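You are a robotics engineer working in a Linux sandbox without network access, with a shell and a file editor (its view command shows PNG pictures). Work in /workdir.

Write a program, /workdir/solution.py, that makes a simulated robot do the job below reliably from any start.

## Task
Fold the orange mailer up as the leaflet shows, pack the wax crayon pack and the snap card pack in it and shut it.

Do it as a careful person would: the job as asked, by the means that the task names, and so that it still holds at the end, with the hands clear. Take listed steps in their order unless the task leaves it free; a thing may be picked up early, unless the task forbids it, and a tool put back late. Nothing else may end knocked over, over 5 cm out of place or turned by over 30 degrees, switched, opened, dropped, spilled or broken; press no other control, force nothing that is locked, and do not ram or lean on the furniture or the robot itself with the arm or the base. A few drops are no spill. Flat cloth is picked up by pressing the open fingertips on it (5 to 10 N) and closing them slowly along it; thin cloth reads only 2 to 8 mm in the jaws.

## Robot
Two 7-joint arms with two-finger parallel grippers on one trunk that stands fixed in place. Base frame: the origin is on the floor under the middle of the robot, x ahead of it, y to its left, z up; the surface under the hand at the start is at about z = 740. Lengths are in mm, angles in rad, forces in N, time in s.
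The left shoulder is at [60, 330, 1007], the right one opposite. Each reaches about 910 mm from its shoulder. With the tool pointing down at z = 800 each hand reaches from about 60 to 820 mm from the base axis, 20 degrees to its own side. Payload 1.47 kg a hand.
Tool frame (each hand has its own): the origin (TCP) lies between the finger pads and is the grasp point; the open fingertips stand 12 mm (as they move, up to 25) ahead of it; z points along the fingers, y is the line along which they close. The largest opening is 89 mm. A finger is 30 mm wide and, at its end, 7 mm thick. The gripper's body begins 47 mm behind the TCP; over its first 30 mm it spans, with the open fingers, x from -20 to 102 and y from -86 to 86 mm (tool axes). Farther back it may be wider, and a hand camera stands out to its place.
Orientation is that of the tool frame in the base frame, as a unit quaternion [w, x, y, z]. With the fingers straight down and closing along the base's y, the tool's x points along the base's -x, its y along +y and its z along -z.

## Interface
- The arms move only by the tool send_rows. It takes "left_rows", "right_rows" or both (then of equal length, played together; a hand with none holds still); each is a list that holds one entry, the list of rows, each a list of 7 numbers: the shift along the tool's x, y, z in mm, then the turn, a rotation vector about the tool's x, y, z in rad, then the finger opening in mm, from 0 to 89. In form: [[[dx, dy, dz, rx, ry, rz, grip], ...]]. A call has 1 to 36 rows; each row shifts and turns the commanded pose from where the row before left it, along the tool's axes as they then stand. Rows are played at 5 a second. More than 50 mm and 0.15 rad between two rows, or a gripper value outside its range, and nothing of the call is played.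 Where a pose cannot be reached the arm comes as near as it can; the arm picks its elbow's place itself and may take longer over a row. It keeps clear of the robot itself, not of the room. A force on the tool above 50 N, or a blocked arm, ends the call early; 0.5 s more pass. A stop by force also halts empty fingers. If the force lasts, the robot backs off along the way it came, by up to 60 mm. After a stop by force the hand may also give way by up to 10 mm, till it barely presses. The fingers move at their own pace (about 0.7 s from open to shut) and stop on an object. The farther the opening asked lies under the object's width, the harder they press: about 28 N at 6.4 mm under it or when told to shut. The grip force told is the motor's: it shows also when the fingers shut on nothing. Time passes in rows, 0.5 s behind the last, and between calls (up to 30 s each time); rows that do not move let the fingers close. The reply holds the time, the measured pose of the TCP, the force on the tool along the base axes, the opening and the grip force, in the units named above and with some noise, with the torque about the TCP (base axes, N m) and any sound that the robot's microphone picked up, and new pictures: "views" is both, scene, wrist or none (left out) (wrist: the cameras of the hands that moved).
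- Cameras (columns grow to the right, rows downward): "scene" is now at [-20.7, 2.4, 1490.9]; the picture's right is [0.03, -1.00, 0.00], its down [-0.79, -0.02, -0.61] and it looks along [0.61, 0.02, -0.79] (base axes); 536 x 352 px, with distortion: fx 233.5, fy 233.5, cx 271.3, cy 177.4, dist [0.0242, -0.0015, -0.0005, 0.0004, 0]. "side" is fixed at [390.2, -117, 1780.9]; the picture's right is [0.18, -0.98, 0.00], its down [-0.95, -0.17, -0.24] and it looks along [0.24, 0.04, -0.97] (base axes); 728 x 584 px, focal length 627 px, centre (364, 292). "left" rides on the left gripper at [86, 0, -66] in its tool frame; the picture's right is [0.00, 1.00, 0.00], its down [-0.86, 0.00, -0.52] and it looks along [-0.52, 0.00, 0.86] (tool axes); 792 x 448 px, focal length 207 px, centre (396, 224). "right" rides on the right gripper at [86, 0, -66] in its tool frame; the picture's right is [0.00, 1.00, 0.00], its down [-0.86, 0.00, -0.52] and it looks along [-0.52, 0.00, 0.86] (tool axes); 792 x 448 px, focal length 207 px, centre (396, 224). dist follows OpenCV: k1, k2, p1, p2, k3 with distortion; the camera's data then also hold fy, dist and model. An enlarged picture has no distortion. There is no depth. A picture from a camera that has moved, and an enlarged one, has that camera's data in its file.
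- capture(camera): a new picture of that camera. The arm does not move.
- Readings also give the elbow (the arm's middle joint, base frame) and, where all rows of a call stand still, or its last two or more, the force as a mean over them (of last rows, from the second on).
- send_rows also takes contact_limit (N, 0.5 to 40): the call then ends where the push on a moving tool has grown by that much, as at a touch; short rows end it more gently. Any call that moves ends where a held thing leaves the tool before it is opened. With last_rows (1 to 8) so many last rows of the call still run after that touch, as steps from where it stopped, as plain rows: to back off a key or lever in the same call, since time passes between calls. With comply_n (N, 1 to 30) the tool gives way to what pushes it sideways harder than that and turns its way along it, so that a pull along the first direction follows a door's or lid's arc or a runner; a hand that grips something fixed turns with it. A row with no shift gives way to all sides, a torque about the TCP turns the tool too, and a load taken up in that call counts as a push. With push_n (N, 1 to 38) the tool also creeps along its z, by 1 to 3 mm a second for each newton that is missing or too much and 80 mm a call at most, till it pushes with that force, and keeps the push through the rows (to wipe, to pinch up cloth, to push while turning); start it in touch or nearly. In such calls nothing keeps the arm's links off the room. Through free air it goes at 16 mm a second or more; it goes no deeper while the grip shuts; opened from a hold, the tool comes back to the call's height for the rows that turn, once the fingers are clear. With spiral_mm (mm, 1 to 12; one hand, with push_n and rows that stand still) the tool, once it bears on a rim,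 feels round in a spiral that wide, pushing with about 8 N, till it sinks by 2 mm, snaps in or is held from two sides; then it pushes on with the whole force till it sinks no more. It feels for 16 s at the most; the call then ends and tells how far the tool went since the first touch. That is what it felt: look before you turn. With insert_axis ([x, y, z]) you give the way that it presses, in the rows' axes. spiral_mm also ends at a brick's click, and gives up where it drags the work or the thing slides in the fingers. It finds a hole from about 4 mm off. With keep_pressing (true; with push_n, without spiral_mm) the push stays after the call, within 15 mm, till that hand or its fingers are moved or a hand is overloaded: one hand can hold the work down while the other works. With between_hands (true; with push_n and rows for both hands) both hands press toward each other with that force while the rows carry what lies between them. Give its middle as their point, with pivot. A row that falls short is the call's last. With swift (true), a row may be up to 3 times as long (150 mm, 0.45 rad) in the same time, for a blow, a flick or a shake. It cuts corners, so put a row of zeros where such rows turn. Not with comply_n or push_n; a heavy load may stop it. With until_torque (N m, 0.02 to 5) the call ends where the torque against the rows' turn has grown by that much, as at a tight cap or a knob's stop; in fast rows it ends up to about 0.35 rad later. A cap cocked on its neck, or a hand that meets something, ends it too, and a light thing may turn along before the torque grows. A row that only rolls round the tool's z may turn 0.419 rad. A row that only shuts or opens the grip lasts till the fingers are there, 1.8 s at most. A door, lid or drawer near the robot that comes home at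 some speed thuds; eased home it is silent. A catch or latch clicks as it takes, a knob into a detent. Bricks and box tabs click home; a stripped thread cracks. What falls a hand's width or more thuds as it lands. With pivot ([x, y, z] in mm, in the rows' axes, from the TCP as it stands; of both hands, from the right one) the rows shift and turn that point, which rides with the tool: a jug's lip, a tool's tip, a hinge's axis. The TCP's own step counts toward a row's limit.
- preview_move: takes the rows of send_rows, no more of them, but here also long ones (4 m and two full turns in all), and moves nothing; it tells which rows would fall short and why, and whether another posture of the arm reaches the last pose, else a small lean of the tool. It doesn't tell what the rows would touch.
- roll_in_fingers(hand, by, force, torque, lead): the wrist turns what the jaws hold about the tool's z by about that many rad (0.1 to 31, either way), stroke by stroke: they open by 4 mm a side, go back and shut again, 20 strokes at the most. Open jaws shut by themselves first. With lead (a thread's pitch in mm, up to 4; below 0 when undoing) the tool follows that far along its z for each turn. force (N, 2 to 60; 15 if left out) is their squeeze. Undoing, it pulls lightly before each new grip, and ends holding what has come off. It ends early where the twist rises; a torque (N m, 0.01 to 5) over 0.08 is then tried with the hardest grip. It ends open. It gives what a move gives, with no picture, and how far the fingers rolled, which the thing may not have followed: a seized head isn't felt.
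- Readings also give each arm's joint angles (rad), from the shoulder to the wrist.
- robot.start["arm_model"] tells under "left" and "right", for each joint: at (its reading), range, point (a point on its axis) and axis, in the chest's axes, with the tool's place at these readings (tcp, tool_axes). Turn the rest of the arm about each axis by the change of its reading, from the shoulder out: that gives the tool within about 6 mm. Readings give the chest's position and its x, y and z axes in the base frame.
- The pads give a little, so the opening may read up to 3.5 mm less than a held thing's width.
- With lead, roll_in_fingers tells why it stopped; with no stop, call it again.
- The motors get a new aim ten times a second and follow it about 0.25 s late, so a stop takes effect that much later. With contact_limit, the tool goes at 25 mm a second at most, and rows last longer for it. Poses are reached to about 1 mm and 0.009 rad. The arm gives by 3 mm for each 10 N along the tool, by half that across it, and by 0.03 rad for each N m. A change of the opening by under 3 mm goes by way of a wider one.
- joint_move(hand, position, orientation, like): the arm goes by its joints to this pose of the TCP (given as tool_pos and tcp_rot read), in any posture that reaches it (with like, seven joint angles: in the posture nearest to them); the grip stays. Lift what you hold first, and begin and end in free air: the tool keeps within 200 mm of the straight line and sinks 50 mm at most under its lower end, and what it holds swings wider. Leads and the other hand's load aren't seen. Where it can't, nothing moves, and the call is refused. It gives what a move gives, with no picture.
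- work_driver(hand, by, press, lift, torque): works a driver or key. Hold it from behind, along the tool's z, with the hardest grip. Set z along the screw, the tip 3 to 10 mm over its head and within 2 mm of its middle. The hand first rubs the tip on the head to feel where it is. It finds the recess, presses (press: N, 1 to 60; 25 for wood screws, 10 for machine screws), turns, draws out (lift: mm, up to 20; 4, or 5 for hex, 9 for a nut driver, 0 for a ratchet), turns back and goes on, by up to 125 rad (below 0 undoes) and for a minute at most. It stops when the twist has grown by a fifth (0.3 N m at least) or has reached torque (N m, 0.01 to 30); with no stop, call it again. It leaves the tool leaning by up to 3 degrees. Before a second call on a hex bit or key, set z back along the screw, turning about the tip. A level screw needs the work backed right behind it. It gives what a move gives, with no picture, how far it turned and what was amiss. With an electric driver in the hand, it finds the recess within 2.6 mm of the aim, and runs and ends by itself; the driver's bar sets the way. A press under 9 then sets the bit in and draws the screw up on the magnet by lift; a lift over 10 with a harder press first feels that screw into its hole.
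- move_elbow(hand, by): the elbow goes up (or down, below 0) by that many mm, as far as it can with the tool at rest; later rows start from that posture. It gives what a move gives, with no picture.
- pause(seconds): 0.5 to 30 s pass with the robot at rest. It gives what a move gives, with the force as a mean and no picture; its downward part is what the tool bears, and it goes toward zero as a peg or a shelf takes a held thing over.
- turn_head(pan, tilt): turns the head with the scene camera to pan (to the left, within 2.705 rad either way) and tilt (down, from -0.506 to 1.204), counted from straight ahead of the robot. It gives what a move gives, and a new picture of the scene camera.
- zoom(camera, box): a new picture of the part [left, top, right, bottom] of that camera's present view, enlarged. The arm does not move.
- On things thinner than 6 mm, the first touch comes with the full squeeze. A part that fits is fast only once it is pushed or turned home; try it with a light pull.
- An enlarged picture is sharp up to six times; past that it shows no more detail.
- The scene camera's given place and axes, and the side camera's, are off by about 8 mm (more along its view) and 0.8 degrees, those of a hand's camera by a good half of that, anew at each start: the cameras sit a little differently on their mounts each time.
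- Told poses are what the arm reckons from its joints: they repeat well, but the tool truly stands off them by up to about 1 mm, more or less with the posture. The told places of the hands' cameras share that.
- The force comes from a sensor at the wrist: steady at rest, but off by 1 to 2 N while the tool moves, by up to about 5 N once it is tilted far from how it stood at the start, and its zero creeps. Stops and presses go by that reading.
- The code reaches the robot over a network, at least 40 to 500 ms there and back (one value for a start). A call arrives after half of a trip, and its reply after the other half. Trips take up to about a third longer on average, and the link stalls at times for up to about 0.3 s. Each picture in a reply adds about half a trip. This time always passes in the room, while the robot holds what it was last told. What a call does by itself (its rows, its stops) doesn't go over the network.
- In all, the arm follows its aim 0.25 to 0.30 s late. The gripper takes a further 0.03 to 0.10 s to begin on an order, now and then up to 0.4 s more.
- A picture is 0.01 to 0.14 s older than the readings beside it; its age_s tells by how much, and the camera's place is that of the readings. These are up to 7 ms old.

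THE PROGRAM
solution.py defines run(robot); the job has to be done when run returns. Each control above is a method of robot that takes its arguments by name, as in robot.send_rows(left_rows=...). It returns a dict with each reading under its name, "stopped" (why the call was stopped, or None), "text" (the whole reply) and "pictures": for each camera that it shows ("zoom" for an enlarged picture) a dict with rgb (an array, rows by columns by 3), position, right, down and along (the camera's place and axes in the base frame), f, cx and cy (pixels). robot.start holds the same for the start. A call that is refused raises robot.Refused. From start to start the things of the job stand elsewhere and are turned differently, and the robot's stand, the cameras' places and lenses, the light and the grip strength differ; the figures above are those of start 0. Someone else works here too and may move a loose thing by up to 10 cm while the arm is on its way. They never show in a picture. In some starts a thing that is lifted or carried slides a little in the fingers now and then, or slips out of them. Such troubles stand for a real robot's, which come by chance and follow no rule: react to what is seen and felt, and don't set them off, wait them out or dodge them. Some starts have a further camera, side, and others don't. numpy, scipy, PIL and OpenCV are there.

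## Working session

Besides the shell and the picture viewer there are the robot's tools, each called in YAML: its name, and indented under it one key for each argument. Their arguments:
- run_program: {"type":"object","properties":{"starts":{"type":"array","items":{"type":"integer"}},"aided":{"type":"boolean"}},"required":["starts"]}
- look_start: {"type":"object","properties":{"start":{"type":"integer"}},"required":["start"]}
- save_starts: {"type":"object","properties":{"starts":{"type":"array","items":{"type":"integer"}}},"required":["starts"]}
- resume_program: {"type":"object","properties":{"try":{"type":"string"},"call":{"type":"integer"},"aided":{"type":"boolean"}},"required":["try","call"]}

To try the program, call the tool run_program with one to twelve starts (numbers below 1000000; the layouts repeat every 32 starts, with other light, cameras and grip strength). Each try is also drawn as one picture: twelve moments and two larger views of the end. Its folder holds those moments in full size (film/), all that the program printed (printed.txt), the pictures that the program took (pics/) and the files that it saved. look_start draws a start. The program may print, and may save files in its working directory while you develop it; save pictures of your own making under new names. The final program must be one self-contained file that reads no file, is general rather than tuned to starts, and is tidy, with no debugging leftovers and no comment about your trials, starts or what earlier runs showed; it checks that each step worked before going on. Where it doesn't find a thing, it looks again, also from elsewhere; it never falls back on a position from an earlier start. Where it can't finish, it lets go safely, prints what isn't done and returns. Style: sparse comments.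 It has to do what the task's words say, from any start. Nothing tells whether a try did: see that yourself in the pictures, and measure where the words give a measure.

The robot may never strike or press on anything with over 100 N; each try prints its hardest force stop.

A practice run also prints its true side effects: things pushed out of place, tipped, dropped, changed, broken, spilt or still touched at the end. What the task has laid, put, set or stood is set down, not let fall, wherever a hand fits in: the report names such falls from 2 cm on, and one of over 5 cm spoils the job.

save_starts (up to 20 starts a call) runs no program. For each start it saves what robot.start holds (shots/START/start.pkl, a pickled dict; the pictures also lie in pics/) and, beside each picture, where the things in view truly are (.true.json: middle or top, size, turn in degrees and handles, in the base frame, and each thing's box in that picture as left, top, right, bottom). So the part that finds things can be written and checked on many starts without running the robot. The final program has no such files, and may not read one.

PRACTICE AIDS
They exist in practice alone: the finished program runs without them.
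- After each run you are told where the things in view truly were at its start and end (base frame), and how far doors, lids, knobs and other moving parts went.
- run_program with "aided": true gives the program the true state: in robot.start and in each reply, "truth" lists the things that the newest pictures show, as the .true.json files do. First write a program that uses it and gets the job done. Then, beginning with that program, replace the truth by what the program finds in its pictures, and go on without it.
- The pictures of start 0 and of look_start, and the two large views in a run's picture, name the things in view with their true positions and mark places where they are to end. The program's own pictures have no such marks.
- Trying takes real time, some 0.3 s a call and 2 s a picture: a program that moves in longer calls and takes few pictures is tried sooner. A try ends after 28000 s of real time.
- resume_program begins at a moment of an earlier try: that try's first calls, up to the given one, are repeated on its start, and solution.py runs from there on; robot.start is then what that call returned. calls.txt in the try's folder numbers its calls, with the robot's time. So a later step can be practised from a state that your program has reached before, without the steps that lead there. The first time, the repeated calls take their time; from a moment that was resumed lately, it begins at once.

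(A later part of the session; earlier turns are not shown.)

```bash
cd /workdir && cat dev/core.py dev/devtools.py
```

```text
import re

import numpy as np
import cv2
from scipy.ndimage import map_coordinates
from scipy.spatial.transform import Rotation

HANDS = ('left', 'right')
UP = np.array([0.0, 0.0, 1.0])
TABLE, CARD = 740.0, 2.5
ORANGE = (6, 31, 0.58, (1, -1, 0))
GIVE = 0.46  # mm that a hand yields for each newton
BRINK = 36  # how far off the table's edge a fingertip must stay to go below it


class Failure(Exception):
    """The job can't be finished."""


class Snag(Exception):
    """A step went wrong and may be tried again."""


def unit(v):
    v = np.asarray(v, float)
    return v / np.linalg.norm(v)


def turn(vector):
    return Rotation.from_rotvec(vector).as_matrix()


def turn_vector(R):
    return Rotation.from_matrix(R).as_rotvec()


def axes(z, x):
    z = unit(z)
    x = unit(np.asarray(x, float) - z * (z @ x))
    return np.stack([x, np.cross(z, x), z], 1)


def cos(degrees):
    return np.cos(np.radians(degrees))


def sin(degrees):
    return np.sin(np.radians(degrees))


def wrap(degrees):
    return (degrees + 180) % 360 - 180


def steps(a, b, size):
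    return np.linspace(a, b, max(1, int(np.ceil(abs(b - a) / size))) + 1)[1:]


def other(hand):
    return HANDS[hand == 'left']


def side_of(hand):
    return 1 if hand == 'left' else -1


def tip_reach(grip):
    """How far the fingertips stand ahead of the TCP at this opening."""
    return np.sqrt(55.0 ** 2 - (grip / 2 - 9) ** 2) - 29.9


def at_tip(tip, R, grip=0, x=0, y=0):
    """The pose that puts the point (x, y) of the fingertips' plane at tip."""
    return np.asarray(tip, float) - R @ [x, y, tip_reach(grip)], R, grip


def raised(pose, height):
    return pose[0] + height * UP, pose[1], pose[2]


def landing(pose, depth):
    """Poses that slow down to a pose from above and go on by depth."""
    return [raised(pose, h) for h in (35, 16, 8, 5, 3, 1.5, 0, *steps(0, -depth, 2.5))]


class Frame:
    """Mailer axes: u along the front wall, v toward the lid, z up from the table."""

    def __init__(self, origin, yaw, mirror=1):
        self.origin, self.yaw, self.mirror = np.array(origin, float), yaw, mirror
        self.R = turn(UP * np.radians(yaw)) * [mirror, 1, 1]

    def point(self, *p):
        return self.origin + self.way(*p)

    def way(self, *d):
        return self.R @ np.ravel(d)

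    def local(self, p):
        return (np.asarray(p) - self.origin) @ self.R

    def tool(self, z, x):
        return axes(self.way(z), self.way(x))

    def facing(self, direction):
        """The same frame, mirrored if need be so that u points this way."""
        return Frame(self.origin, self.yaw, self.mirror * np.sign(self.R[:, 0] @ direction))


def lane_at(F, point, along, x):
    """How far along a way in the mailer one has to go from a point to come to this x of the base."""
    return (x - F.point(point)[0]) / F.way(along)[0]


class Chain:
    """Kinematics of one arm, used to choose postures away from the joint limits."""

    def __init__(self, start, hand):
        model = start['arm_model'][hand]
        chest, place = np.array(start['chest axes'], float).T, np.array(start['chest position'], float)
        self.hand, self.at = hand, np.array(model['at'])
        self.low, self.high = np.array(model['range']).T
        self.points = np.array(model['point']) @ chest.T + place
        self.axes = np.array([unit(a) for a in np.array(model['axis']) @ chest.T])
        self.tcp = chest @ model['tcp'] + place
        self.tool = Rotation.from_matrix(chest @ np.array(model['tool_axes']).T).as_matrix()
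        self.cross = [np.cross(np.eye(3), a) for a in self.axes]

    def forward(self, q):
        R, shift, points, ways = np.eye(3), np.zeros(3), np.empty((7, 3)), np.empty((7, 3))
        for i, (K, angle) in enumerate(zip(self.cross, q - self.at)):
            points[i], ways[i] = R @ self.points[i] + shift, R @ self.axes[i]
            R = R @ (np.eye(3) + np.sin(angle) * K + (1 - np.cos(angle)) * K @ K)
            shift = points[i] - R @ self.points[i]
        return R @ self.tcp + shift, R @ self.tool, points, ways

    def solve(self, p, R, q, rest):
        for i in range(40):
            at, now, points, ways = self.forward(q)
            error = np.r_[(p - at) / 300, turn_vector(R @ now.T)]
            if i > 8 and np.linalg.norm(error) < 1e-3:
                break
            J = np.vstack([np.cross(ways, at - points).T / 300, ways.T])
            change = J.T @ np.linalg.solve(J @ J.T + 2e-3 * np.eye(6), error)
            if i < 8:
                change += (np.eye(7) - np.linalg.pinv(J) @ J) @ (0.3 * (rest - q))
            q = np.clip(q + change * min(1, 0.5 / max(1e-9, abs(change).max())), self.low + 0.03, self.high - 0.03)
        return q, np.linalg.norm(error)

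    def posture(self, p, R):
        """The best joint angles for a pose, and by how much they miss it."""
        reach = p - self.points[0]
        rest = np.array([-side_of(self.hand) * np.arctan2(reach[1], reach[0]), 0.3, 0, 1.6, 0, 1.2, 0])
        found = [self.solve(p, R, rest + [0, 0, 0, 0, q5, 0, q7], rest) for q7 in (0, -2, 2) for q5 in (0, -1.2, 1.2)]

        def cost(item):
            q, error = item
            return (100 * (error > 2e-3) + error + abs(q[2]) + 0.5 * abs(q[4]) + 0.3 * abs(q[6])
                    + 3 * max(0, abs(q[6]) - 2.6) + 2 * (q[5] < 0))
        return min(found, key=cost)


class Arms:
    """Moves the hands through absolute poses (position, axes, opening)."""

    def __init__(self, robot):
        self.robot, self.last, self.clicks = robot, robot.start, 0
        self.chains = {h: Chain(robot.start, h) for h in HANDS}
        self.aim = {h: (*self.pose(h), float(np.clip(self.opening(h), 0, 89))) for h in HANDS}

    def pose(self, hand):
        w, x, y, z = self.last[hand + '_tcp_rot']
        return np.array(self.last[hand + '_tool_pos'], float), Rotation.from_quat([x, y, z, w]).as_matrix()

    def tip(self, hand):
        p, R = self.pose(hand)
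        return p + R[:, 2] * tip_reach(self.opening(hand))

    def force(self, hand):
        return np.array(self.last[hand + '_contact_force'], float)

    def opening(self, hand):
        return self.last[hand + '_opening']

    def note(self, reply):
        self.last = reply
        self.clicks += reply['text'].partition('heard:')[2].count('click')
        return reply

    def wait(self, seconds):
        self.note(self.robot.pause(seconds=seconds))

    def path(self, hand, poses, step=45, angle=0.14):
        p, R, grip = self.aim[hand]
        path = []
        for q, Q, opening in poses:
            twist = turn_vector(R.T @ Q)
            count = max(np.linalg.norm(q - p) / step, np.linalg.norm(twist) / angle)
            path += [(p + (q - p) * k, R @ turn(twist * k), opening) for k in steps(0, 1, 1 / max(count, 1))]
            p, R = q, Q
        return path

    def play(self, paths, carrying=False, **options):
        """Plays the hands' paths together. With a contact limit, tells whether they ended at a touch."""
        length = max(map(len, paths.values()))
        for first in range(0, length, 36):
            rows = {}
            for hand, path in paths.items():
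                rows[hand + '_rows'] = [[]]
                for i in range(first, min(first + 36, length)):
                    (p, R, _), (q, Q, grip) = self.aim[hand], path[min(i, len(path) - 1)]
                    rows[hand + '_rows'][0].append([*map(float, (*R.T @ (q - p), *turn_vector(R.T @ Q), grip))])
                    self.aim[hand] = q, Q, grip
            reply = self.note(self.robot.send_rows(**rows, **options))
            if reply['stopped'] or 'out of reach' in reply['text']:
                short = max(np.linalg.norm(self.pose(h)[0] - self.aim[h][0]) for h in paths)
                for hand in paths:
                    self.aim[hand] = (*self.pose(hand), self.aim[hand][2])
                slip = re.search(r'row (\d+).*held thing left', reply['stopped'] or '')
                if slip and not carrying:
                    row = first + int(slip[1]) - 1
                    return self.together({h: path[min(row, len(path) - 1):] for h, path in paths.items()}, **options)
                if reply['stopped'] and 'contact_limit' in options and not slip:
                    return True
                if reply['stopped'] or short > 6:
                    raise Snag(reply['stopped'] or 'a pose is out of reach')
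        return False

    def go(self, hand, *poses, step=45, angle=0.14, **options):
        return self.play({hand: self.path(hand, poses, step, angle)}, **options)

    def shifted(self, hand, by=(0, 0, 0), grip=None):
        p, R, opening = self.aim[hand]
        return p + by, R, opening if grip is None else grip

    def shift(self, hand, by=(0, 0, 0), grip=None, **options):
        return self.go(hand, self.shifted(hand, by, grip), **options)

    def grip(self, opening, *hands):
        poses = {h: [self.shifted(h, grip=opening)] for h in hands if self.aim[h][2] != opening}
        if poses:
            self.together(poses)

    def swing(self, hand, pose):
        """Goes to a pose in free air by the joints, in a posture with room to move on."""
        p, R, _ = pose
        x, y, z, w = map(float, Rotation.from_matrix(R).as_quat())
        like = self.chains[hand].posture(p, R)[0]
        self.note(self.robot.joint_move(hand=hand, position=[*map(float, p)], orientation=[w, x, y, z],
                                        like=[*map(float, like)]))
        self.aim[hand] = p, R, self.aim[hand][2]
        if self.last['stopped']:
            self.aim[hand] = (*self.pose(hand), self.aim[hand][2])
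            raise Snag(self.last['stopped'])

    def together(self, poses, step=45, angle=0.14, **options):
        return self.play({h: self.path(h, p, step, angle) for h, p in poses.items()}, **options)

    def press(self, hand, pose, newtons):
        """Comes down on the card at this pose and bears on it."""
        self.go(hand, *landing(pose, GIVE * newtons))
        for _ in range(2):
            force = self.force(hand)
            self.shift(hand, np.clip([*0.25 * force[:2], GIVE * (force[2] - newtons)], -4, 4))

# ---- dev tools
import time, re, builtins, pickle, base64, zlib
np.set_printoptions(precision=1, suppress=True, linewidth=200)
_log = open('log.txt', 'w', buffering=1)
TRUTH = {}
RESUME = None
def log(*a): builtins.print(re.sub(r'\[ +', '[', re.sub(' +', ' ', ' '.join(map(str, a)))), file=_log)
SHORT={'front wall':'FW','back wall':'BW','left front ear':'LFE','right front ear':'RFE','left back ear':'LBE','right back ear':'RBE','left outer wall':'LO','right outer wall':'RO','left wall top':'LT','right wall top':'RT','left inner wall':'LI','right inner wall':'RI','left lid wing':'LW','right lid wing':'RW','tuck flap':'TF'}
MINE=['FW','BW','lid','TF','RO','RT','RI','RFE','RBE','RW','LO','LT','LI','LFE','LBE','LW']
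def true_angles(): return {SHORT.get(n[14:],n[14:]):t['now'] for n,t in TRUTH.items() if 'now' in t}
def ang():
    s=''; m=TRUTH.get('orange mailer')
    if m: s+='%d,%d,%d y%d t%d | '%(*m['centre'],m['yaw'],m['tilt'])
    now=true_angles(); s+=' '.join('%s=%.0f'%(n,a) for n,a in sorted(now.items()) if abs(a-ang.told.get(n,0))>2.5)
    ang.told.update({n:a for n,a in now.items() if abs(a-ang.told.get(n,0))>2.5})
    return s
ang.told={}
def st(A,F,tag='',hands=HANDS):
    r=A.last; s='%s c%d'%(tag,A.robot.n)
    for h in hands:
        e=np.linalg.norm(A.pose(h)[0]-A.aim[h][0])
        s+=' %s%s F%s'%(h[0].upper(),np.round(F.local(A.tip(h))).astype(int),np.round(A.force(h)@F.R).astype(int))+(' e%.0f'%e if e>2 else '')+(' o%.1f'%A.opening(h) if A.opening(h)>0.5 else '')
    log(s,'|',ang())
def pack_error(pack,place):
    t=TRUTH.get(pack.name)
    return t and 'err %s z%d t%d'%(np.r_[place[:2]-t['centre'][:2],wrap(2*(place[2]-t['yaw']))/2],t['centre'][2],t['tilt'])
def report(S,values,sighting):
    m=TRUTH.get('orange mailer'); now=true_angles()
    err=m and np.r_[values[:2]-m['centre'][:2],wrap(values[2]-m['yaw'])]
    log('  look',values[:3],'%.3f'%sighting.misfit(values,1),'err',err,' '.join('%s=%.0f(%.0f)'%(n,a,now.get(n,np.nan)) for n,a in zip(MINE,values[3:]) if (abs(a-now[n])>5 if n in now else abs(a)>5)))
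class Spy:
    def __init__(self, robot):
        self.r=robot; self.start=robot.start; self.n=RESUME['n'] if RESUME else 0; self.Refused=robot.Refused
        TRUTH.update({t['name']:t for t in robot.start.get('truth',[])})
    def __getattr__(self, name):
        def call(**k):
            r=getattr(self.r,name)(**k); self.n+=1
            new={t['name']:t for t in r.get('truth',[])}
            for n in ('orange mailer','snap card pack','wax crayon pack'):
                if n in new and n in TRUTH and name!='send_rows' and np.linalg.norm(np.subtract(new[n]['centre'],TRUTH[n]['centre']))>15: log('JUMP',self.n,n,TRUTH[n]['centre'],new[n]['centre'])
            TRUTH.update(new)
            m=re.search(r'[^\n]*out of reach[^\n]*',r.get('text',''))
            if m: log('REACH',self.n,m.group(0)[:260],*[np.round(r[h+'_joint angles'],1) for h in HANDS])
            if r.get('stopped') and 'contact_limit' not in k: log('STOP',self.n,r['stopped'][:160])
            m=re.search(r'heard[^\n;]*',r.get('text',''))
            if m: log('SOUND',self.n,m.group(0)[:160])
            if name=='capture': builtins.print(self.n,k['camera'],ang.told and repr({**true_angles(),'pose':TRUTH['orange mailer']['centre']+[TRUTH['orange mailer']['yaw']]}),file=open('captures.txt','a'))
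            return r
        return call
def mark(job,tag):
    A,S=job.A,job.S
    log('MARK',tag,'call',A.robot.n,'t=%.0f'%A.last['t'],ang())
    pickle.dump(dict(n=A.robot.n,grips={h:float(A.aim[h][2]) for h in HANDS},mounts={h:m.tolist() for h,m in S.mounts.items()},values=S.values.tolist(),edge=float(S.edge),
        packs=[None if p.place is None else p.place.tolist() for p in (job.cards,job.crayons)]),open('state_%d.pkl'%A.robot.n,'wb'))
def resume(job,stages):
    if not RESUME: return stages
    A,S,r=job.A,job.S,RESUME
    A.last={**A.last,**A.robot.pause(seconds=0.5)}
    for h in HANDS: A.aim[h]=(*A.pose(h),r['grips'][h]); S.mounts[h][:]=r['mounts'][h]
    S.values,S.edge=np.array(r['values']),r['edge']
    for p,place in zip((job.cards,job.crayons),r['packs']): p.place=None if place is None else np.array(place)
    S.views=[S.view(h) for h in HANDS]
    return stages[r['stage']:r.get('until',99)]

_go = Arms.go
def stepwise(A=None, F=None, hand=None):
    def go(self, h, *poses, **k):
        for p in poses:
            _go(self, h, p, **k); st(A, F, 's', HANDS if hand is None else [hand])
    Arms.go = go if A and RESUME and RESUME.get('step') else _go
```

```bash
cd /workdir && cat dev/sight.py dev/scene.py
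```

```text
def rectangle(u0, u1, v0, v1):
    return [(u0, v0), (u1, v0), (u1, v1), (u0, v1)]


def blank_panels():
    """For each panel: its parent, a point of its hinge, the way from the hinge into it, and its outline."""
    flap = [(77.5, 229), (77.5, 266.5), (76, 274), (71.6, 280.6), (65, 285), (57.5, 286.5)]
    wing = [(3, 0), (4, 8), (8, 17), (15, 27), (24, 35), (35, 44), (50, 54), (85, 54), (104, 0)]
    ear = [(90.3, 59), (142, 59), (142, 101), (117, 115.5), (90.3, 117)]
    panels = {'floor': (None, None, None, rectangle(-93, 93, -57, 57)),
              'front': ('floor', (0, -57), (0, -1), rectangle(-90.3, 90.3, -119, -57)),
              'back': ('floor', (0, 57), (0, 1), rectangle(-90.3, 90.3, 57, 119)),
              'lid': ('back', (0, 119), (0, 1), rectangle(-82.5, 82.5, 119, 229)),
              'flap': ('lid', (0, 229), (0, 1), flap + [(-u, v) for u, v in flap[::-1]])}
    for s in (1, -1):
        for name, parent, hinge, outline in (
                ('outer', 'floor', 93, rectangle(93, 156, -58, 58)),
                ('top', ('outer', s), 156, rectangle(156, 163, -54.5, 54.5)),
                ('inner', ('top', s), 163, [(163, -54), (223.5, -51), (226, -40), (226, 40), (223.5, 51), (163, 54)]),
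                ('front ear', 'front', 90.3, [(u, -v) for u, v in ear]),
                ('back ear', 'back', 90.3, ear),
                ('wing', 'lid', 82, [(82 + d, 119 + v) for v, d in wing])):
            panels[name, s] = parent, (s * hinge, 0), (s, 0), [(s * u, v) for u, v in outline]
    return panels


def prism(outline, height):
    """Points along the edges of a flat convex part."""
    corners = np.array(outline, float)
    ring = [a + (b - a) * k for a, b in zip(corners, np.roll(corners, -1, 0))
            for k in steps(0, 1, 5 / np.linalg.norm(b - a))]
    posts = [(*c, z) for c in corners for z in steps(0, height, 5)[:-1]]
    return np.array([(*p, z) for z in (0, height) for p in ring] + posts)


PANELS = blank_panels()
HINGES = list(PANELS)[1:]
CLOUDS = {name: prism(panel[3], CARD) for name, panel in PANELS.items()}


def placed(clouds, x, y, yaw, z=0):
    R = turn(UP * np.radians(yaw))
    return [cloud @ R.T + (x, y, TABLE + z) for cloud in clouds]


def mailer_parts(values):
    """The panels' points for x, y, yaw and the hinges' angles."""
    moves = {'floor': (np.eye(3), np.zeros(3))}
    for name, angle in zip(HINGES, values[3:]):
        parent, hinge, way, _ = PANELS[name]
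        R, shift = moves[parent]
        fold, pivot = turn(np.radians(angle) * np.array([way[1], -way[0], 0])), np.array([*hinge, CARD / 2])
        moves[name] = R @ fold, shift + R @ (pivot - fold @ pivot)
    return placed([CLOUDS[name] @ R.T + shift for name, (R, shift) in moves.items()], *values[:3])


def filled(mask):
    outlines = cv2.findContours(mask, cv2.RETR_EXTERNAL, cv2.CHAIN_APPROX_SIMPLE)[0]
    return cv2.drawContours(np.zeros_like(mask), outlines, -1, 1, -1)


def grown(mask, pixels):
    return cv2.dilate(mask, np.ones((2 * pixels + 1,) * 2, np.uint8))


def sample(image, pixels):
    return map_coordinates(image, [pixels[..., 1], pixels[..., 0]], output=float, order=1)


def slope(image, pixels, reach):
    change = np.stack([sample(image, pixels + d) - sample(image, pixels - d) for d in reach * np.eye(2)], 1)
    return change / (np.linalg.norm(change, axis=1, keepdims=True) + 1e-9)


class View:
    """A hand camera's picture at twice its size. The mount holds the camera's shift and turn from its told place."""

    def __init__(self, picture, mount):
        self.mount, self.position = mount, np.array(picture['position'], float)
        self.axes = np.array([picture[k] for k in ('right', 'down', 'along')], float).T
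        self.f, self.centre = 2 * picture['f'], 2 * np.array([picture['cx'], picture['cy']]) - 0.5
        self.rgb = cv2.resize(cv2.GaussianBlur(picture['rgb'].astype(np.float32) / 255, (0, 0), 0.6), None, fx=2, fy=2)
        self.hue, self.saturation, self.value = cv2.split(cv2.cvtColor(self.rgb, cv2.COLOR_RGB2HSV))
        self.size = np.array(self.hue.shape[::-1])
        self.pale = (self.saturation < 0.36) & (self.value > 0.3) & (self.hue > 38) & (self.hue < 140)

    def camera(self):
        return self.position + self.axes @ self.mount[:3], self.axes @ turn(np.radians(self.mount[3:]))

    def project(self, points):
        """Pixels; far outside the picture for points that aren't in front of the camera."""
        position, R = self.camera()
        local = (points - position) @ R
        depth = local[..., 2:]
        return np.where(depth > 15, self.f * local[..., :2] / np.maximum(depth, 15) + self.centre, -1e6)

    def on_plane(self, pixels, z):
        position, R = self.camera()
        rays = np.c_[(pixels - self.centre) / self.f, np.ones(len(pixels))] @ R.T
        return position + rays * (z - position[2]) / np.minimum(rays[:, 2:], -1e-3)

    def inside(self, pixels):
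        return ((pixels > 6) & (pixels < self.size - 7)).all(-1)

    def patch(self, colour):
        """The pixels of a colour, with their border put halfway up the change of colour."""
        low, high, saturation, mix = colour
        core = (self.hue > low) & (self.hue < high) & (self.saturation > saturation) & (self.value > 0.14)
        strength = self.rgb @ np.array(mix, np.float32)
        core = cv2.morphologyEx(np.uint8(core & (strength > 0.045)), cv2.MORPH_OPEN, np.ones((5, 5), np.uint8))
        return np.uint8(strength > 0.5 * grown(strength * core, 5)) & grown(core, 3)

    def draw(self, parts, shrink=1):
        image = np.zeros(self.size[::-1] // shrink, np.uint8)
        for part in parts:
            pixels = self.project(part)
            pixels = (pixels[pixels[:, 0] > -1e5] + 0.5) / shrink - 0.5
            if len(pixels) > 2:
                cv2.fillConvexPoly(image, cv2.convexHull(np.int32(np.round(pixels * 8))), 1, cv2.LINE_8, 3)
        return image


def pieces(mask, near):
    """The connected pieces of a mask that reach into another."""
    labels = cv2.connectedComponents(mask)[1]
    return np.uint8(np.isin(labels, labels[(near > 0) & (mask > 0)]))


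def largest(mask):
    count, labels, stats, _ = cv2.connectedComponentsWithStats(mask)
    return np.uint8(labels == 1 + np.argmax(stats[1:, 4])) if count > 1 else mask


def signed_distance(mask):
    out, inside = (cv2.distanceTransform(m, cv2.DIST_L2, cv2.DIST_MASK_PRECISE) for m in (1 - mask, mask))
    return np.where(mask, 0.5 - inside, out - 0.5)


class Sighting:
    """Fits a model, given as a function from values to convex parts, to its masks in some views."""

    def __init__(self, model, views, masks):
        self.model, self.views, self.masks = model, views, masks
        self.distances = [signed_distance(m) for m in masks]
        self.small = [(m[2::4, 2::4] > 0, v.pale[2::4, 2::4] & (m[2::4, 2::4] == 0)) for v, m in zip(views, masks)]

    def misfit(self, values, slack=0):
        """Area of the thing outside the model and of bare table inside it, as a share of the thing's area."""
        parts, wrong = self.model(values), 0
        for view, (seen, bare) in zip(self.views, self.small):
            drawn = view.draw(parts, 4)
            wrong += np.count_nonzero(seen & (grown(drawn, slack) == 0))
            wrong += np.count_nonzero(bare & (grown(1 - drawn, slack + 1) == 0))
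        return wrong / max(1, sum(np.count_nonzero(seen) for seen, _ in self.small))

    def search(self, values, strides):
        """Walks downhill on the misfit in ever shorter strides."""
        values, best = np.array(values, float), self.misfit(values)
        for scale in (1, 1, 0.5, 0.5, 0.25):
            for stride in np.diag(strides)[np.nonzero(strides)] * scale:
                for change in (stride, -stride):
                    while (misfit := self.misfit(values + change)) < best - 0.002:
                        values, best = values + change, misfit
        return values

    def outline(self, view, parts):
        """Which of the parts' points lie on their outline in this view, and its normals there."""
        drawn = filled(cv2.morphologyEx(view.draw(parts), cv2.MORPH_CLOSE, np.ones((5, 5), np.uint8)))
        pixels = view.project(np.vstack(parts))
        chosen = np.flatnonzero(view.inside(pixels))
        chosen = chosen[sample(drawn, pixels[chosen]) + sample(1 - grown(1 - drawn, 1), pixels[chosen]) < 1.8]
        return chosen, -slope(cv2.blur(np.float32(drawn), (7, 7)), pixels[chosen], 2)

    def refine(self, values, spread, mounts=()):
        """Draws the model's outline onto that of the masks. The cameras' mounts, if given, are adjusted too."""
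        count, prior = len(values), np.r_[values, np.zeros(6 * len(mounts))]
        spread = np.r_[spread, np.tile([5, 5, 7, 0.5, 0.5, 0.5], len(mounts))]
        free, state = np.flatnonzero(spread), np.concatenate([values, *mounts])

        def parts_at(state):
            for i, mount in enumerate(mounts):
                mount[:] = state[count + 6 * i:][:6]
            return self.model(state[:count])

        def pixels_at(state, outlines):
            points = np.vstack(parts_at(state))
            return [view.project(points[chosen]) for view, (chosen, _) in zip(self.views, outlines)]
        for reach in (40, 30, 22, 16, 12, 9, 7, 5, 4, 4):
            outlines = [self.outline(view, parts_at(state)) for view in self.views]
            pixels, normals = pixels_at(state, outlines), np.vstack([n for _, n in outlines])
            gaps = np.concatenate([sample(d, p) for d, p in zip(self.distances, pixels)])
            alike = (np.vstack([slope(d, p, 3) for d, p in zip(self.distances, pixels)]) * normals).sum(1) > 0.75
            weights = alike * np.maximum(0, 1 - (gaps / reach) ** 2) ** 2 / (2 + reach / 4) ** 2
            J = np.stack([((np.vstack(pixels_at(state + change, outlines)) - np.vstack(pixels)) * normals).sum(1)
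                          for change in 0.01 * np.eye(len(state))[free]], 1).clip(-1, 1) / 0.01
            state[free] -= np.linalg.solve(J.T * weights @ J + np.diag(spread[free] ** -2.0),
                                           J.T * weights @ gaps + (state - prior)[free] / spread[free] ** 2)
        parts_at(state)
        return state[:count]


class Pack:
    def __init__(self, name, size, colour, lean):
        self.name, self.size, self.colour, self.lean, self.place = name, size, colour, lean, None
        self.cloud = prism(rectangle(-size[0] / 2, size[0] / 2, -size[1] / 2, size[1] / 2), size[2])

    def parts(self, values):
        return placed([self.cloud], *values)

    def mask(self, view):
        mask = view.patch(self.colour)
        pixels = np.argwhere(mask)[:, ::-1]
        spots = view.on_plane(pixels, TABLE + 10)
        mask[tuple(pixels[(abs(spots[:, :2] - (580, 0)) > (400, 640)).any(1), ::-1].T)] = 0
        mask &= largest(grown(mask, 4))
        if mask.any():
            cv2.fillConvexPoly(mask, cv2.convexHull(cv2.findNonZero(mask)), 1)
        return mask

    def find(self, views, level=0):
        """Sets the place (x, y, yaw, level) of the pack if it is seen lying flat at this level."""
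        seen = sorted(((self.mask(v), v) for v in views), key=lambda item: item[0].sum(), reverse=True)
        seen = [(mask, view) for mask, view in seen[:2] if mask.sum() > max(300, 0.25 * seen[0][0].sum())]
        for count in range(len(seen), 0, -1):
            masks, views = zip(*seen[:count])
            sighting = Sighting(self.parts, views, masks)
            middle = views[0].on_plane(np.argwhere(masks[0])[:, ::-1], TABLE + level + self.size[2] / 2).mean(0)
            guesses = [sighting.refine(sighting.search([*middle[:2], yaw, level], [6, 6, 12, 0]), [20, 20, 20, 0])
                       for yaw in (0, 60, 120)]
            place = min(guesses, key=sighting.misfit)
            log('  pack', self.name[:4], place, '%.3f' % sighting.misfit(place, 1), pack_error(self, place))
            if sighting.misfit(place, 1) < 0.05:
                self.place = place
                return True
        return False


def watch_pose(hand, x, height):
    side = side_of(hand)
    return at_tip((x, 270 * side, TABLE + height), axes([0, -side * sin(35), -cos(35)], [1, 0, 0]))


def mailer_sighting(views):
    return Sighting(mailer_parts, views, [filled(largest(v.patch(ORANGE))) for v in views])


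def table_grid(x_step, y_step, width):
    x, y = np.meshgrid(np.arange(190, 1000, x_step), np.arange(-width, width, y_step), indexing='ij')
    return np.stack([x, y, np.full(x.shape, TABLE)], -1)


def orange_middle(sighting):
    grid = table_grid(5, 5, 600)
    seen = sum(sample(mask, view.project(grid)) for view, mask in zip(sighting.views, sighting.masks)) > 0.5
    return grid[seen].mean(0) if seen.sum() > 200 else None


def table_edge(views):
    """The x at which the dark floor gives way to the table."""
    grid, found = table_grid(1, 5, 380), []
    for view in views:
        pixels = view.project(grid)
        green, pale = sample(view.rgb[..., 1], pixels), sample(np.uint8(view.pale), pixels) > 0.5
        rise = green[6:-4] - green[:-10]
        rise *= (rise > 0.3 * (green[6:-4] + green[:-10] + 0.05)) & view.inside(pixels)[:-10] & pale[10:]
        found += list(grid[3:, 0, 0][rise.argmax(0)][rise.max(0) > 0.1])
    found = np.array(found)
    agreeing = max((found[abs(found - x) < 4] for x in found), key=len, default=[])
    return np.median(agreeing) if len(agreeing) > 25 else None


class Scene:
    """What the hand cameras have shown of the table, the mailer and the packs."""

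    def __init__(self, A):
        self.A, self.mounts = A, {h: np.zeros(6) for h in HANDS}
        self.values, self.edge, self.views, self.expected = None, None, [], {}

    def frame(self):
        return Frame([*self.values[:2], TABLE], self.values[2])

    def angle(self, *hinge):
        return self.values[3 + HINGES.index(hinge if len(hinge) > 1 else hinge[0])]

    def view(self, hand):
        return View(self.A.robot.capture(camera=hand)['pictures'][hand], self.mounts[hand])

    def watch(self, x, height):
        for hand in HANDS:
            self.A.swing(hand, watch_pose(hand, np.clip(x + 30, 420, 680), height))
        self.views = [self.view(h) for h in HANDS]
        return self.views

    def find_blank(self, views):
        sighting = mailer_sighting(views)
        middle = orange_middle(sighting)
        if middle is None:
            return None
        spread = np.r_[20, 20, 8, np.zeros(len(HINGES))]
        guesses = [sighting.search(np.r_[frame_at(middle, yaw).origin[:2], yaw, 0 * spread[3:]], spread)
                   for yaw in range(0, 360, 30)]
        values = sighting.refine(min(guesses, key=sighting.misfit), spread, [self.mounts[h] for h in HANDS])
        log('  blank', values[:3], '%.3f' % sighting.misfit(values, 1), *self.mounts.values())
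        return values if sighting.misfit(values, 1) < 0.02 else None

    def survey(self):
        """Finds the flat blank and the table's edge. Seen from two sides, the blank also calibrates the cameras."""
        R = axes(-UP, [-1, 0, 0])
        for x, y in ((570, 140), (660, 200), (480, 120)):
            self.mounts, views = {h: np.zeros(6) for h in HANDS}, []
            for tip in ((x - 160, y + 110, TABLE + 140), (x, y, TABLE + 270)):
                self.A.together({h: [at_tip(np.multiply(tip, (1, side_of(h), 1)), R, 89)] for h in HANDS})
                views += [self.view(h) for h in HANDS]
            values = self.find_blank(views[2:])
            if values is not None:
                self.A.grip(0, *HANDS)
                views += self.watch(values[0], 280)
                self.values, self.edge, self.views = self.find_blank(views), table_edge(views[4:]), views[2:]
                log('edge', self.edge)
                if self.values is not None and self.edge is not None:
                    return
        raise Failure("the mailer or the table's edge can't be seen")

    def expect(self, changes):
        """Notes what the step in hand will make of the hinges, or of the place (0, 1, 2)."""
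        self.expected.update({k if k in (0, 1, 2) else 3 + HINGES.index(k): v for k, v in changes.items()})

    def match(self, views):
        sighting, changed = mailer_sighting(views), list(self.expected)
        hoped, spread = self.values.copy(), np.r_[8, 8, 4, np.full(len(HINGES), 2.0)]
        hoped[changed], spread[changed] = list(self.expected.values()), 12
        values = sighting.refine(hoped, spread)
        if sighting.misfit(values, 1) > 0.004:
            log('  search', '%.3f' % sighting.misfit(values, 1))
            strides = np.r_[25, 25, 8, np.where(spread[3:] > 2, 25, 10)]
            guesses = [sighting.search(sighting.search(guess, strides * (np.arange(len(strides)) < 3)), strides)
                       for guess in (hoped, self.values, (hoped + self.values) / 2)]
            values = min([values] + [sighting.refine(g, np.maximum(spread, 6)) for g in guesses], key=sighting.misfit)
        report(self, values, sighting)
        return values if sighting.misfit(values, 1) < 0.03 else None

    def look(self):
        x = self.expected.get(0, self.values[0])
        for ahead, height in ((0, 280 if self.angle('back') < 45 else 220), (60, 320), (-50, 260)):
            values = self.match(self.watch(x + ahead, height))
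            if values is not None:
                self.values, self.expected = values, {}
                return
        raise Failure("the mailer's shape can't be made out")

    def glance(self, *hands):
        """Checks from close by that the mailer still lies where it was seen."""
        sighting = mailer_sighting([self.view(h) for h in hands])
        values = sighting.refine(self.values, np.r_[8, 8, 4, np.full(len(HINGES), 3.0)])
        log('  glance', values[:3] - self.values[:3], '%.3f' % sighting.misfit(values, 2))
        if sighting.misfit(values, 2) > 0.05 or (abs(values - self.values)[:3] > (9, 9, 4)).any():
            raise Snag('the mailer has been moved')

    def is_bare(self, spot, pack):
        """Whether there is only table, or this pack, around a spot."""
        disc = spot + [(r * cos(a), r * sin(a), 0) for r in (0, 25, 45, 62) for a in range(0, 360, 20)]
        bare = np.linalg.norm(disc[:, :2] - pack.place[:2], axis=1) < 72
        for view in self.views:
            bare |= sample(np.uint8(view.pale), view.project(disc)) > 0.5
        return bare.all()
```

```bash
cd /workdir && cat dev/cage.py dev/walls.py dev/sides.py
```

```text
# Fingertip places in pairs of opposite inner corners of the blank's outline, each with its way out.
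CAGES = [[((s * 149.5, -74.5), (s, -1)), (far, (-s, 1))]
         for s in (1, -1) for far in ((-s * 149.5, 74.5), (-s * 85, 245.5))]
PIVOT = (0, 40, 0)


def frame_at(pivot, yaw, mirror=1):
    return Frame(pivot - Frame((0, 0, 0), yaw).way(PIVOT), yaw, mirror)


def frames_between(a, b, stride=1):
    start, end, twist = a.point(PIVOT), b.point(PIVOT), wrap(b.yaw - a.yaw)
    count = max(np.linalg.norm(end - start) / 14, abs(twist) / 3.5, stride) / stride
    return [frame_at(start + (end - start) * k, a.yaw + twist * k, a.mirror) for k in steps(0, 1, 1 / count)]


def routes(F, goal, edge):
    """The blank turns while it lies well on the table, and only then goes over the edge."""
    ways = [[F, goal]]
    if abs(wrap(goal.yaw - F.yaw)) > 8:
        (x, y, _), end = F.point(PIVOT), goal.point(PIVOT)[1]
        x = np.clip(x, edge + 110, edge + 160)
        ways = [[F, frame_at(np.array([x, first, TABLE]), F.yaw), frame_at(np.array([x, end, TABLE]), goal.yaw), goal]
                for first in (end, y)]
    return [[F] + [f for a, b in zip(stops, stops[1:]) for f in frames_between(a, b)] for stops in ways]


def reachable_part(A, frames, corners, leans, edge):
    off = {h: False for h in HANDS}
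    for i, F in enumerate(frames):
        tips = {h: F.point(*corners[h][0], 0) for h in HANDS}
        for h in HANDS:
            wrist = tips[h] - F.way(230 * sin(leans[h]) * corners[h][1][0], 0, 0)
            reach = np.linalg.norm((wrist - A.chains[h].points[0])[:2])
            if not 230 < reach < 695 or (off[h] and tips[h][0] > edge - 8):
                return frames[:i]
            off[h] |= tips[h][0] < edge - 12
        if tips['left'][1] - tips['right'][1] < 125 + 4 * sum(leans.values()):
            return frames[:i]
    return frames


def plan_stroke(A, S, goal):
    """The frames, corners and leans of the stroke that leaves the least of the way to the goal."""
    options = []
    for frames in routes(S.frame(), goal, S.edge):
        for corners in [dict(zip(HANDS, pair[::k])) for pair in CAGES for k in (1, -1)]:
            for leans in [dict(zip(HANDS, pair)) for pair in ((0, 0), (0, 25), (25, 0))]:
                part = reachable_part(A, frames, corners, leans, S.edge)
                if len(part) > 1:
                    options.append((1 - len(part) / len(frames) + 0.01 * sum(leans.values()), part, corners, leans))
    if not options:
        raise Failure('the blank is out of reach')
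    return min(options, key=lambda option: option[0])[1:]


def slide_blank(A, S, frames, corners, leans):
    """Slides the flat blank through the frames, caged between two fingertips."""
    F, middle = frames[0], frames[len(frames) // 2]
    log('stroke', len(frames), [c[0] for c in corners.values()], *leans.values())

    def pose(h, G, z, out=0):
        (spot, way), lean = corners[h], leans[h]
        away = np.sign((middle.point(*spot, 0) - A.chains[h].points[0]) @ middle.way(0, 1, 0))
        R = G.tool([way[0] * sin(lean), 0, -cos(lean)], [0, away, 0])
        return at_tip(G.point(*np.add(spot, out * np.array(way)), z + 6 * sin(lean)), R)
    A.grip(0, *HANDS)
    for h in HANDS:
        A.swing(h, pose(h, F, 120, 8))
    A.together({h: [pose(h, F, 35, 8)] for h in HANDS})
    S.glance(*HANDS)
    A.together({h: landing(pose(h, F, 0, 8), 1.8) for h in HANDS})
    st(A, F, 'down')
    height = {h: max(A.tip(h)[2] - TABLE - 6 * sin(leans[h]), -0.5) + 0.1 for h in HANDS}
    S.expect(dict(enumerate([*frames[-1].origin[:2], frames[-1].yaw])))
    A.together({h: [pose(h, F, height[h], out) for out in (8, 5, 2, 0)] for h in HANDS})
    if A.together({h: [pose(h, G, height[h]) for G in frames] for h in HANDS}, contact_limit=14):
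        raise Snag('a fingertip caught on the table')
    st(A, frames[-1], 'moved %s %.0f' % (frames[-1].origin[:2], frames[-1].yaw))
    A.together({h: [A.shifted(h, 120 * UP)] for h in HANDS})


def slide_by_wall(A, S, goal):
    """Slides the mailer to the goal by its front wall."""
    F = S.frame()
    hand = 'left' if F.way(0, 1, 0)[1] + goal.way(0, 1, 0)[1] < -0.3 else 'right'
    F = F.facing([1, side_of(hand), 0])
    F.origin -= F.way(0, 37 * cos(S.angle('front')), 0)  # the pinch sets a leaning wall upright

    def pose(G, height=0, grip=0):
        return (*at_tip(G.point(-30, -57, 38 + height), G.tool(-UP, [1, 0, 0]))[:2], grip)
    A.grip(34, hand)
    A.swing(hand, pose(F, 100))
    A.go(hand, pose(F, 45, 34))
    S.glance(hand)
    A.go(hand, pose(F, 0, 34))
    A.grip(0, hand)
    st(A, F, 'pinch', [hand])
    if A.opening(hand) < 1.2:
        raise Snag('the fingers missed the front wall')
    S.expect(dict(enumerate([*goal.origin[:2], F.yaw + wrap(goal.yaw - F.yaw)])))
    A.go(hand, *map(pose, frames_between(F, goal, 2)))
    A.grip(34, hand)
    A.shift(hand, 110 * UP)


def wall_tool(F, s, e):
    """Tool axes that point at the front (s = -1) or back (1) wall from outside, e degrees downward."""
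    return F.tool([0, -s * cos(e), -sin(e)], [1, 0, 0])


def on_wall(F, s, u, a, r, out):
    """The point r up a wall that is folded by a degrees, and out from its middle plane."""
    return F.point(u, s * (57 + r * cos(a) + out * sin(a)), 1.3 + r * sin(a) - out * cos(a))


def under_edge(F, s, u, a, length):
    R = wall_tool(F, s, 45)
    return at_tip(on_wall(F, s, u, a, length, 1.3) + 20 * R[:, 2] - 13 * F.way(0, -s * sin(45), cos(45)), R)


def on_face(F, s, u, a, e, r=40):
    return at_tip(on_wall(F, s, u, a, r, 1.3 + 6 * abs(cos(a - e))), wall_tool(F, s, e))


def get_under(pose, out):
    return [(pose[0] + out + height * UP, *pose[1:]) for height in (90, 45, 30, 20, 10, 0)] + [pose]


def hold_down(A, S, hand, pose, newtons):
    A.go(hand, raised(pose, 70))
    S.glance(hand)
    A.press(hand, pose, newtons)
    st(A, S.frame(), 'hold', [hand])
    if A.force(hand)[2] < 10 or abs(A.tip(hand)[2] - TABLE - 5) > 8:
        raise Snag("the finger doesn't bear on the mailer's floor")


def crease_wall(A, F, hand, s, u, e, depth):
    """Presses a wall far over and keeps it there, so that it springs back to about upright."""
    aim = depth + 4
    for _ in range(5):
        A.go(hand, on_face(F, s, u, aim, e))
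        A.wait(1.5)
        _, v, z = F.local(A.tip(hand))
        reached = np.degrees(np.arctan2(z - 1.3, s * v - 57)) + 1.9 + 8.6 * abs(cos(150 - e))
        st(A, F, 'aim %.0f reached %.0f' % (aim, reached), [hand])
        aim = min(aim + np.clip(depth - reached, -6, 8), 186)
    A.go(hand, *[on_face(F, s, u, a, np.interp(a, (90, 135), (min(e, 45), e))) for a in steps(160, 72, 11)],
         at_tip(F.point(u, s * 125, 40), wall_tool(F, s, min(e, 45))))


def wall_hands(S):
    """The mailer's frame with u away from the robot, and the hands at its front and back."""
    F = S.frame().facing([1, 0, 0])
    back = 'left' if F.way(0, 1, 0)[1] > 0 else 'right'
    return F, other(back), back


def fold_front(A, S):
    F, front, back = wall_hands(S)
    R, slant = wall_tool(F, 1, 45), wall_tool(F, -1, 45)
    lane = lane_at(F, (0, -119, 0), (1, 0, 0), S.edge - BRINK)
    if S.angle('front') < 22:
        lift = [*get_under(under_edge(F, -1, lane, -3, 62), F.way(0, -32, 0)),
                *[under_edge(F, -1, lane, a, 62) for a in (*steps(-3, 62, 8), 48, 35)],
                at_tip(F.point(lane, -132, 13), slant)]
    else:
        lift = [at_tip(F.point(-32, -150, z), slant) for z in (80, 13)]
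    A.grip(0, *HANDS)
    A.swing(back, at_tip(F.point(-40, 100, 110), R))
    A.swing(front, raised(lift[0], 40))
    hold_down(A, S, back, at_tip(F.point(-40, 22, 6.7), R), 22)
    S.expect({'front': 89, ('front ear', 1): -25, ('front ear', -1): -25})
    A.go(front, *lift, at_tip(F.point(-32, -132, 13), slant))
    st(A, F, 'lifted', [front])
    A.go(front, *[under_edge(F, -1, -32, a, 62) for a in steps(26, 60, 9)],
         *[on_face(F, -1, -32, a, np.interp(a, (90, 135), (45, 55))) for a in steps(60, 135, 9)])
    crease_wall(A, F, front, -1, -32, 55, 152.5)
    A.together({front: [A.shifted(front, F.way(0, -40, 120))],
                back: [A.shifted(back, 10 * UP), A.shifted(back, F.way(0, 110, 110))]})


def fold_back(A, S):
    F, front, back = wall_hands(S)
    R, low = F.tool(-UP, [0, -1, 0]), wall_tool(F, 1, 30)
    lane = min(lane_at(F, (0, 215, 0), (1, 0, 0), S.edge - BRINK), -106)
    length = 166 + 0.35 * (lane + 97)
    if S.angle('back') < 22:
        lift = [*get_under(under_edge(F, 1, lane, -2, length), F.way(0, 32, 0)),
                *[under_edge(F, 1, lane, a, length) for a in steps(-2, 60, 7)],
                *[on_face(F, 1, lane, a, 45, length - 22) for a in (*steps(60, 99, 9), 99, 99, *steps(99, 45, 12))],
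                *[at_tip(F.point(u, 215, z), low) for u, z in ((lane, 70), (lane, 27), (-20, 27))]]
    else:
        lift = [at_tip(F.point(-20, 320, z), low) for z in (90, 28)]
    A.together({back: [A.shifted(back, grip=0)], front: [A.shifted(front, grip=89)]})
    A.swing(back, raised(lift[0], 50))
    A.swing(front, at_tip(F.point(-20, -25, 130), R))
    hold_down(A, S, front, at_tip(F.point(-20, -25, CARD), R, 89), 24)
    stepwise(A, F, back)
    S.expect({'back': 88, 'lid': -50, ('back ear', 1): -40, ('back ear', -1): -40})
    A.go(back, *lift, at_tip(F.point(-20, 165, 28), low))
    st(A, F, 'lifted', [back])
    stepwise()
    A.go(back, on_face(F, 1, -20, 70, 30), step=15)
    A.go(back, *[on_face(F, 1, -20, a, np.interp(a, (70, 135), (30, 36))) for a in steps(70, 135, 9)])
    crease_wall(A, F, back, 1, -20, 36, 162.5)
    A.go(back, at_tip(F.point(-20, 215, 35), low), at_tip(F.point(-20, 270, 90), low))
    A.go(front, A.shifted(front, 10 * UP), A.shifted(front, 170 * UP))


def side_tool(F, e):
    """Tool axes that point at the side wall at +u from outside, e degrees downward."""
    return F.tool([-cos(e), 0, -sin(e)], [0, 1, 0])


def side_frame(S, hand):
    return S.frame().facing([0, side_of(hand), 0])


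def hold_floor(A, S, F, hand):
    spot = at_tip(F.point(-35, 0, 6.4), F.tool([sin(15), 0, -cos(15)], [-1, 0, 0]))
    A.swing(hand, raised(spot, 130))
    hold_down(A, S, hand, spot, 22)


def leave_side(A, F, hand):
    holder = other(hand)
    A.together({hand: [A.shifted(hand, F.way(10, 0, 30)), A.shifted(hand, F.way(60, 0, 110))],
                holder: [A.shifted(holder, F.way(by)) for by in ((0, 0, 12), (-20, 0, 130), (-150, 0, 150))]})


def on_ear(F, t, a):
    """The finger against the front (t = -1) or back (1) ear when that is folded by a degrees."""
    d = np.interp(a, (0, 90), (36, 48)) if a <= 90 else np.interp(a, (90, 150), (18, 36))
    u, v = 93.7 + d * cos(a) + 1.3 * sin(a), 57 - d * sin(a) + 1.3 * cos(a)
    v += 15 + 16 * min(0, sin(a)) if a <= 90 else -15
    return at_tip(F.point(u, t * v, 22), side_tool(F, 35))


def fold_ears(A, S, hand):
    F = side_frame(S, hand)
    R = side_tool(F, 35)
    A.grip(0, *HANDS)
    hold_floor(A, S, F, other(hand))
    A.swing(hand, at_tip(F.point(200, -120, 120), R))
    for t, ear in ((-1, 'front ear'), (1, 'back ear')):
        if S.angle(ear, F.mirror) > 55:
            continue
        S.expect({(ear, F.mirror): 90, ear.split()[0]: 83})
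        A.go(hand, *[at_tip(F.point(u, t * v, 22), R) for u, v in ((185, 120), (150, 120), (115, 120), (115, 100), (118, 86))],
             *[on_ear(F, t, a) for a in steps(-12, 90, 12)])
        A.go(hand, *[on_ear(F, t, a) for a in steps(90, 162, 12)])
        st(A, F, 'e160', [hand])
        A.wait(3)
        A.go(hand, *[on_ear(F, t, a) for a in steps(162, 90, 24)], at_tip(F.point(170, t * 24, 24), R))
    leave_side(A, F, hand)


def under_side(F, v, a):
    R = side_tool(F, 45)
    rim = F.point(93 + 133 * cos(a) + 1.3 * sin(a), v, 1.3 + 133 * sin(a) - 1.3 * cos(a))
    return at_tip(rim + 20 * R[:, 2] - 13 * F.way(-sin(45), 0, cos(45)), R)


def by_finger(F, finger, u, z, e, grip, v=-15):
    """The pose that puts the gripping side of the inner (1) or outer (-1) fingertip at this point."""
    return at_tip(F.point(u, v, z) - finger * grip / 2 * F.way(-sin(e), 0, cos(e)), side_tool(F, e), grip)


def nudge_back_wall(A, F, hand):
    """Sweeps the lid forward from behind, which brings the back wall upright."""
    def spots(*points):
        return [at_tip(F.point(p), side_tool(F, 35)) for p in points]
    A.go(hand, *spots((175, 120, 130), (175, 260, 100), (55, 260, 100), (55, 215, 100)))
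    A.go(hand, *spots((55, 175, 105), (55, 112, 145), (55, 112, 145), (55, 175, 105), (55, 215, 100)), step=12)
    st(A, F, 'nudged', [hand])
    A.go(hand, *spots((55, 260, 100), (175, 260, 100), (230, 60, 110)))


def roll_side(A, S, hand):
    """Raises an outer side wall, rolls the inner one over the ears and presses its tabs into the floor."""
    F = side_frame(S, hand)
    lane = lane_at(F, (226, 0, 0), (0, 1, 0), S.edge - BRINK)
    A.grip(0, *HANDS)
    hold_floor(A, S, F, other(hand))
    A.swing(hand, at_tip(F.point(240, -20, 130), side_tool(F, 45)))
    if S.angle('outer', -F.mirror) < 45:
        nudge_back_wall(A, F, hand)
    S.expect({'front': 89, 'back': 88, **{(part, F.mirror): 90 for part in ('outer', 'top', 'inner')}})
    A.go(hand, *get_under(under_side(F, lane, -3), F.way(32, 0, 0)),
         *[under_side(F, lane, a) for a in steps(-3, 58, 7)],
         *[by_finger(F, 1, 93 + 115 * cos(a) + 6 * sin(a), 1.3 + 115 * sin(a) - 6 * cos(a), 45, 0,
                     np.interp(a, (58, 88), (lane, -15))) for a in steps(58, 88, 6)],
         *[by_finger(F, 1, u, z, 45, grip) for u, z, grip in ((108, 112, 0), (112, 108, 25), (108, 106, 48))])
    st(A, F, 'open', [hand])
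    over = []
    for b in steps(0, 90, 10):
        along, out = np.interp(b, (0, 90), (43, 33)), np.interp(b, (0, 60), (6, 1.5))
        over.append(by_finger(F, 1, 93 - along * sin(b) + out * cos(b), 64.3 + along * cos(b) + out * sin(b),
                              np.interp(b, (0, 90), (45, 62)), 48))
    A.go(hand, *over)

    def astride(*rows):
        return [by_finger(F, -1, *row) for row in rows]
    A.go(hand, *astride((99, 39, 66, 48), (98, 36, 72, 48), (96, 32, 78, 42), (96, 27, 84, 42), (96, 24, 90, 36),
                        (96, 22, 90, 30)))
    st(A, F, 'g30', [hand])
    clicks = A.clicks
    A.go(hand, *astride((93, 24, 90, 30), (93, 26, 90, 25), (93, 28, 90, 21), (93, 30, 90, 17), (94, 32, 90, 13),
                        (94, 33, 90, 9), (89.5, 32, 90, 0)))
    st(A, F, 'g0', [hand])
    for depth in (12, 4, 4, 3, 3, 3, 3, 3):
        A.shift(hand, [*0.15 * A.force(hand)[:2], -depth], step=4)
        st(A, F, 'down', [hand])
        if A.clicks > clicks or A.force(hand)[2] > 38:
            break
    A.go(hand, *astride((89.5, 25, 90, 0), (104.5, 25, 90, 30), (104.5, 90, 90, 30), (88, 90, 90, 0)))
    A.go(hand, *landing(by_finger(F, -1, 88, 65.5, 90, 0), 8.5)[2:])
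    st(A, F, 'top', [hand])
    A.shift(hand, 12 * UP)
    leave_side(A, F, hand)
```

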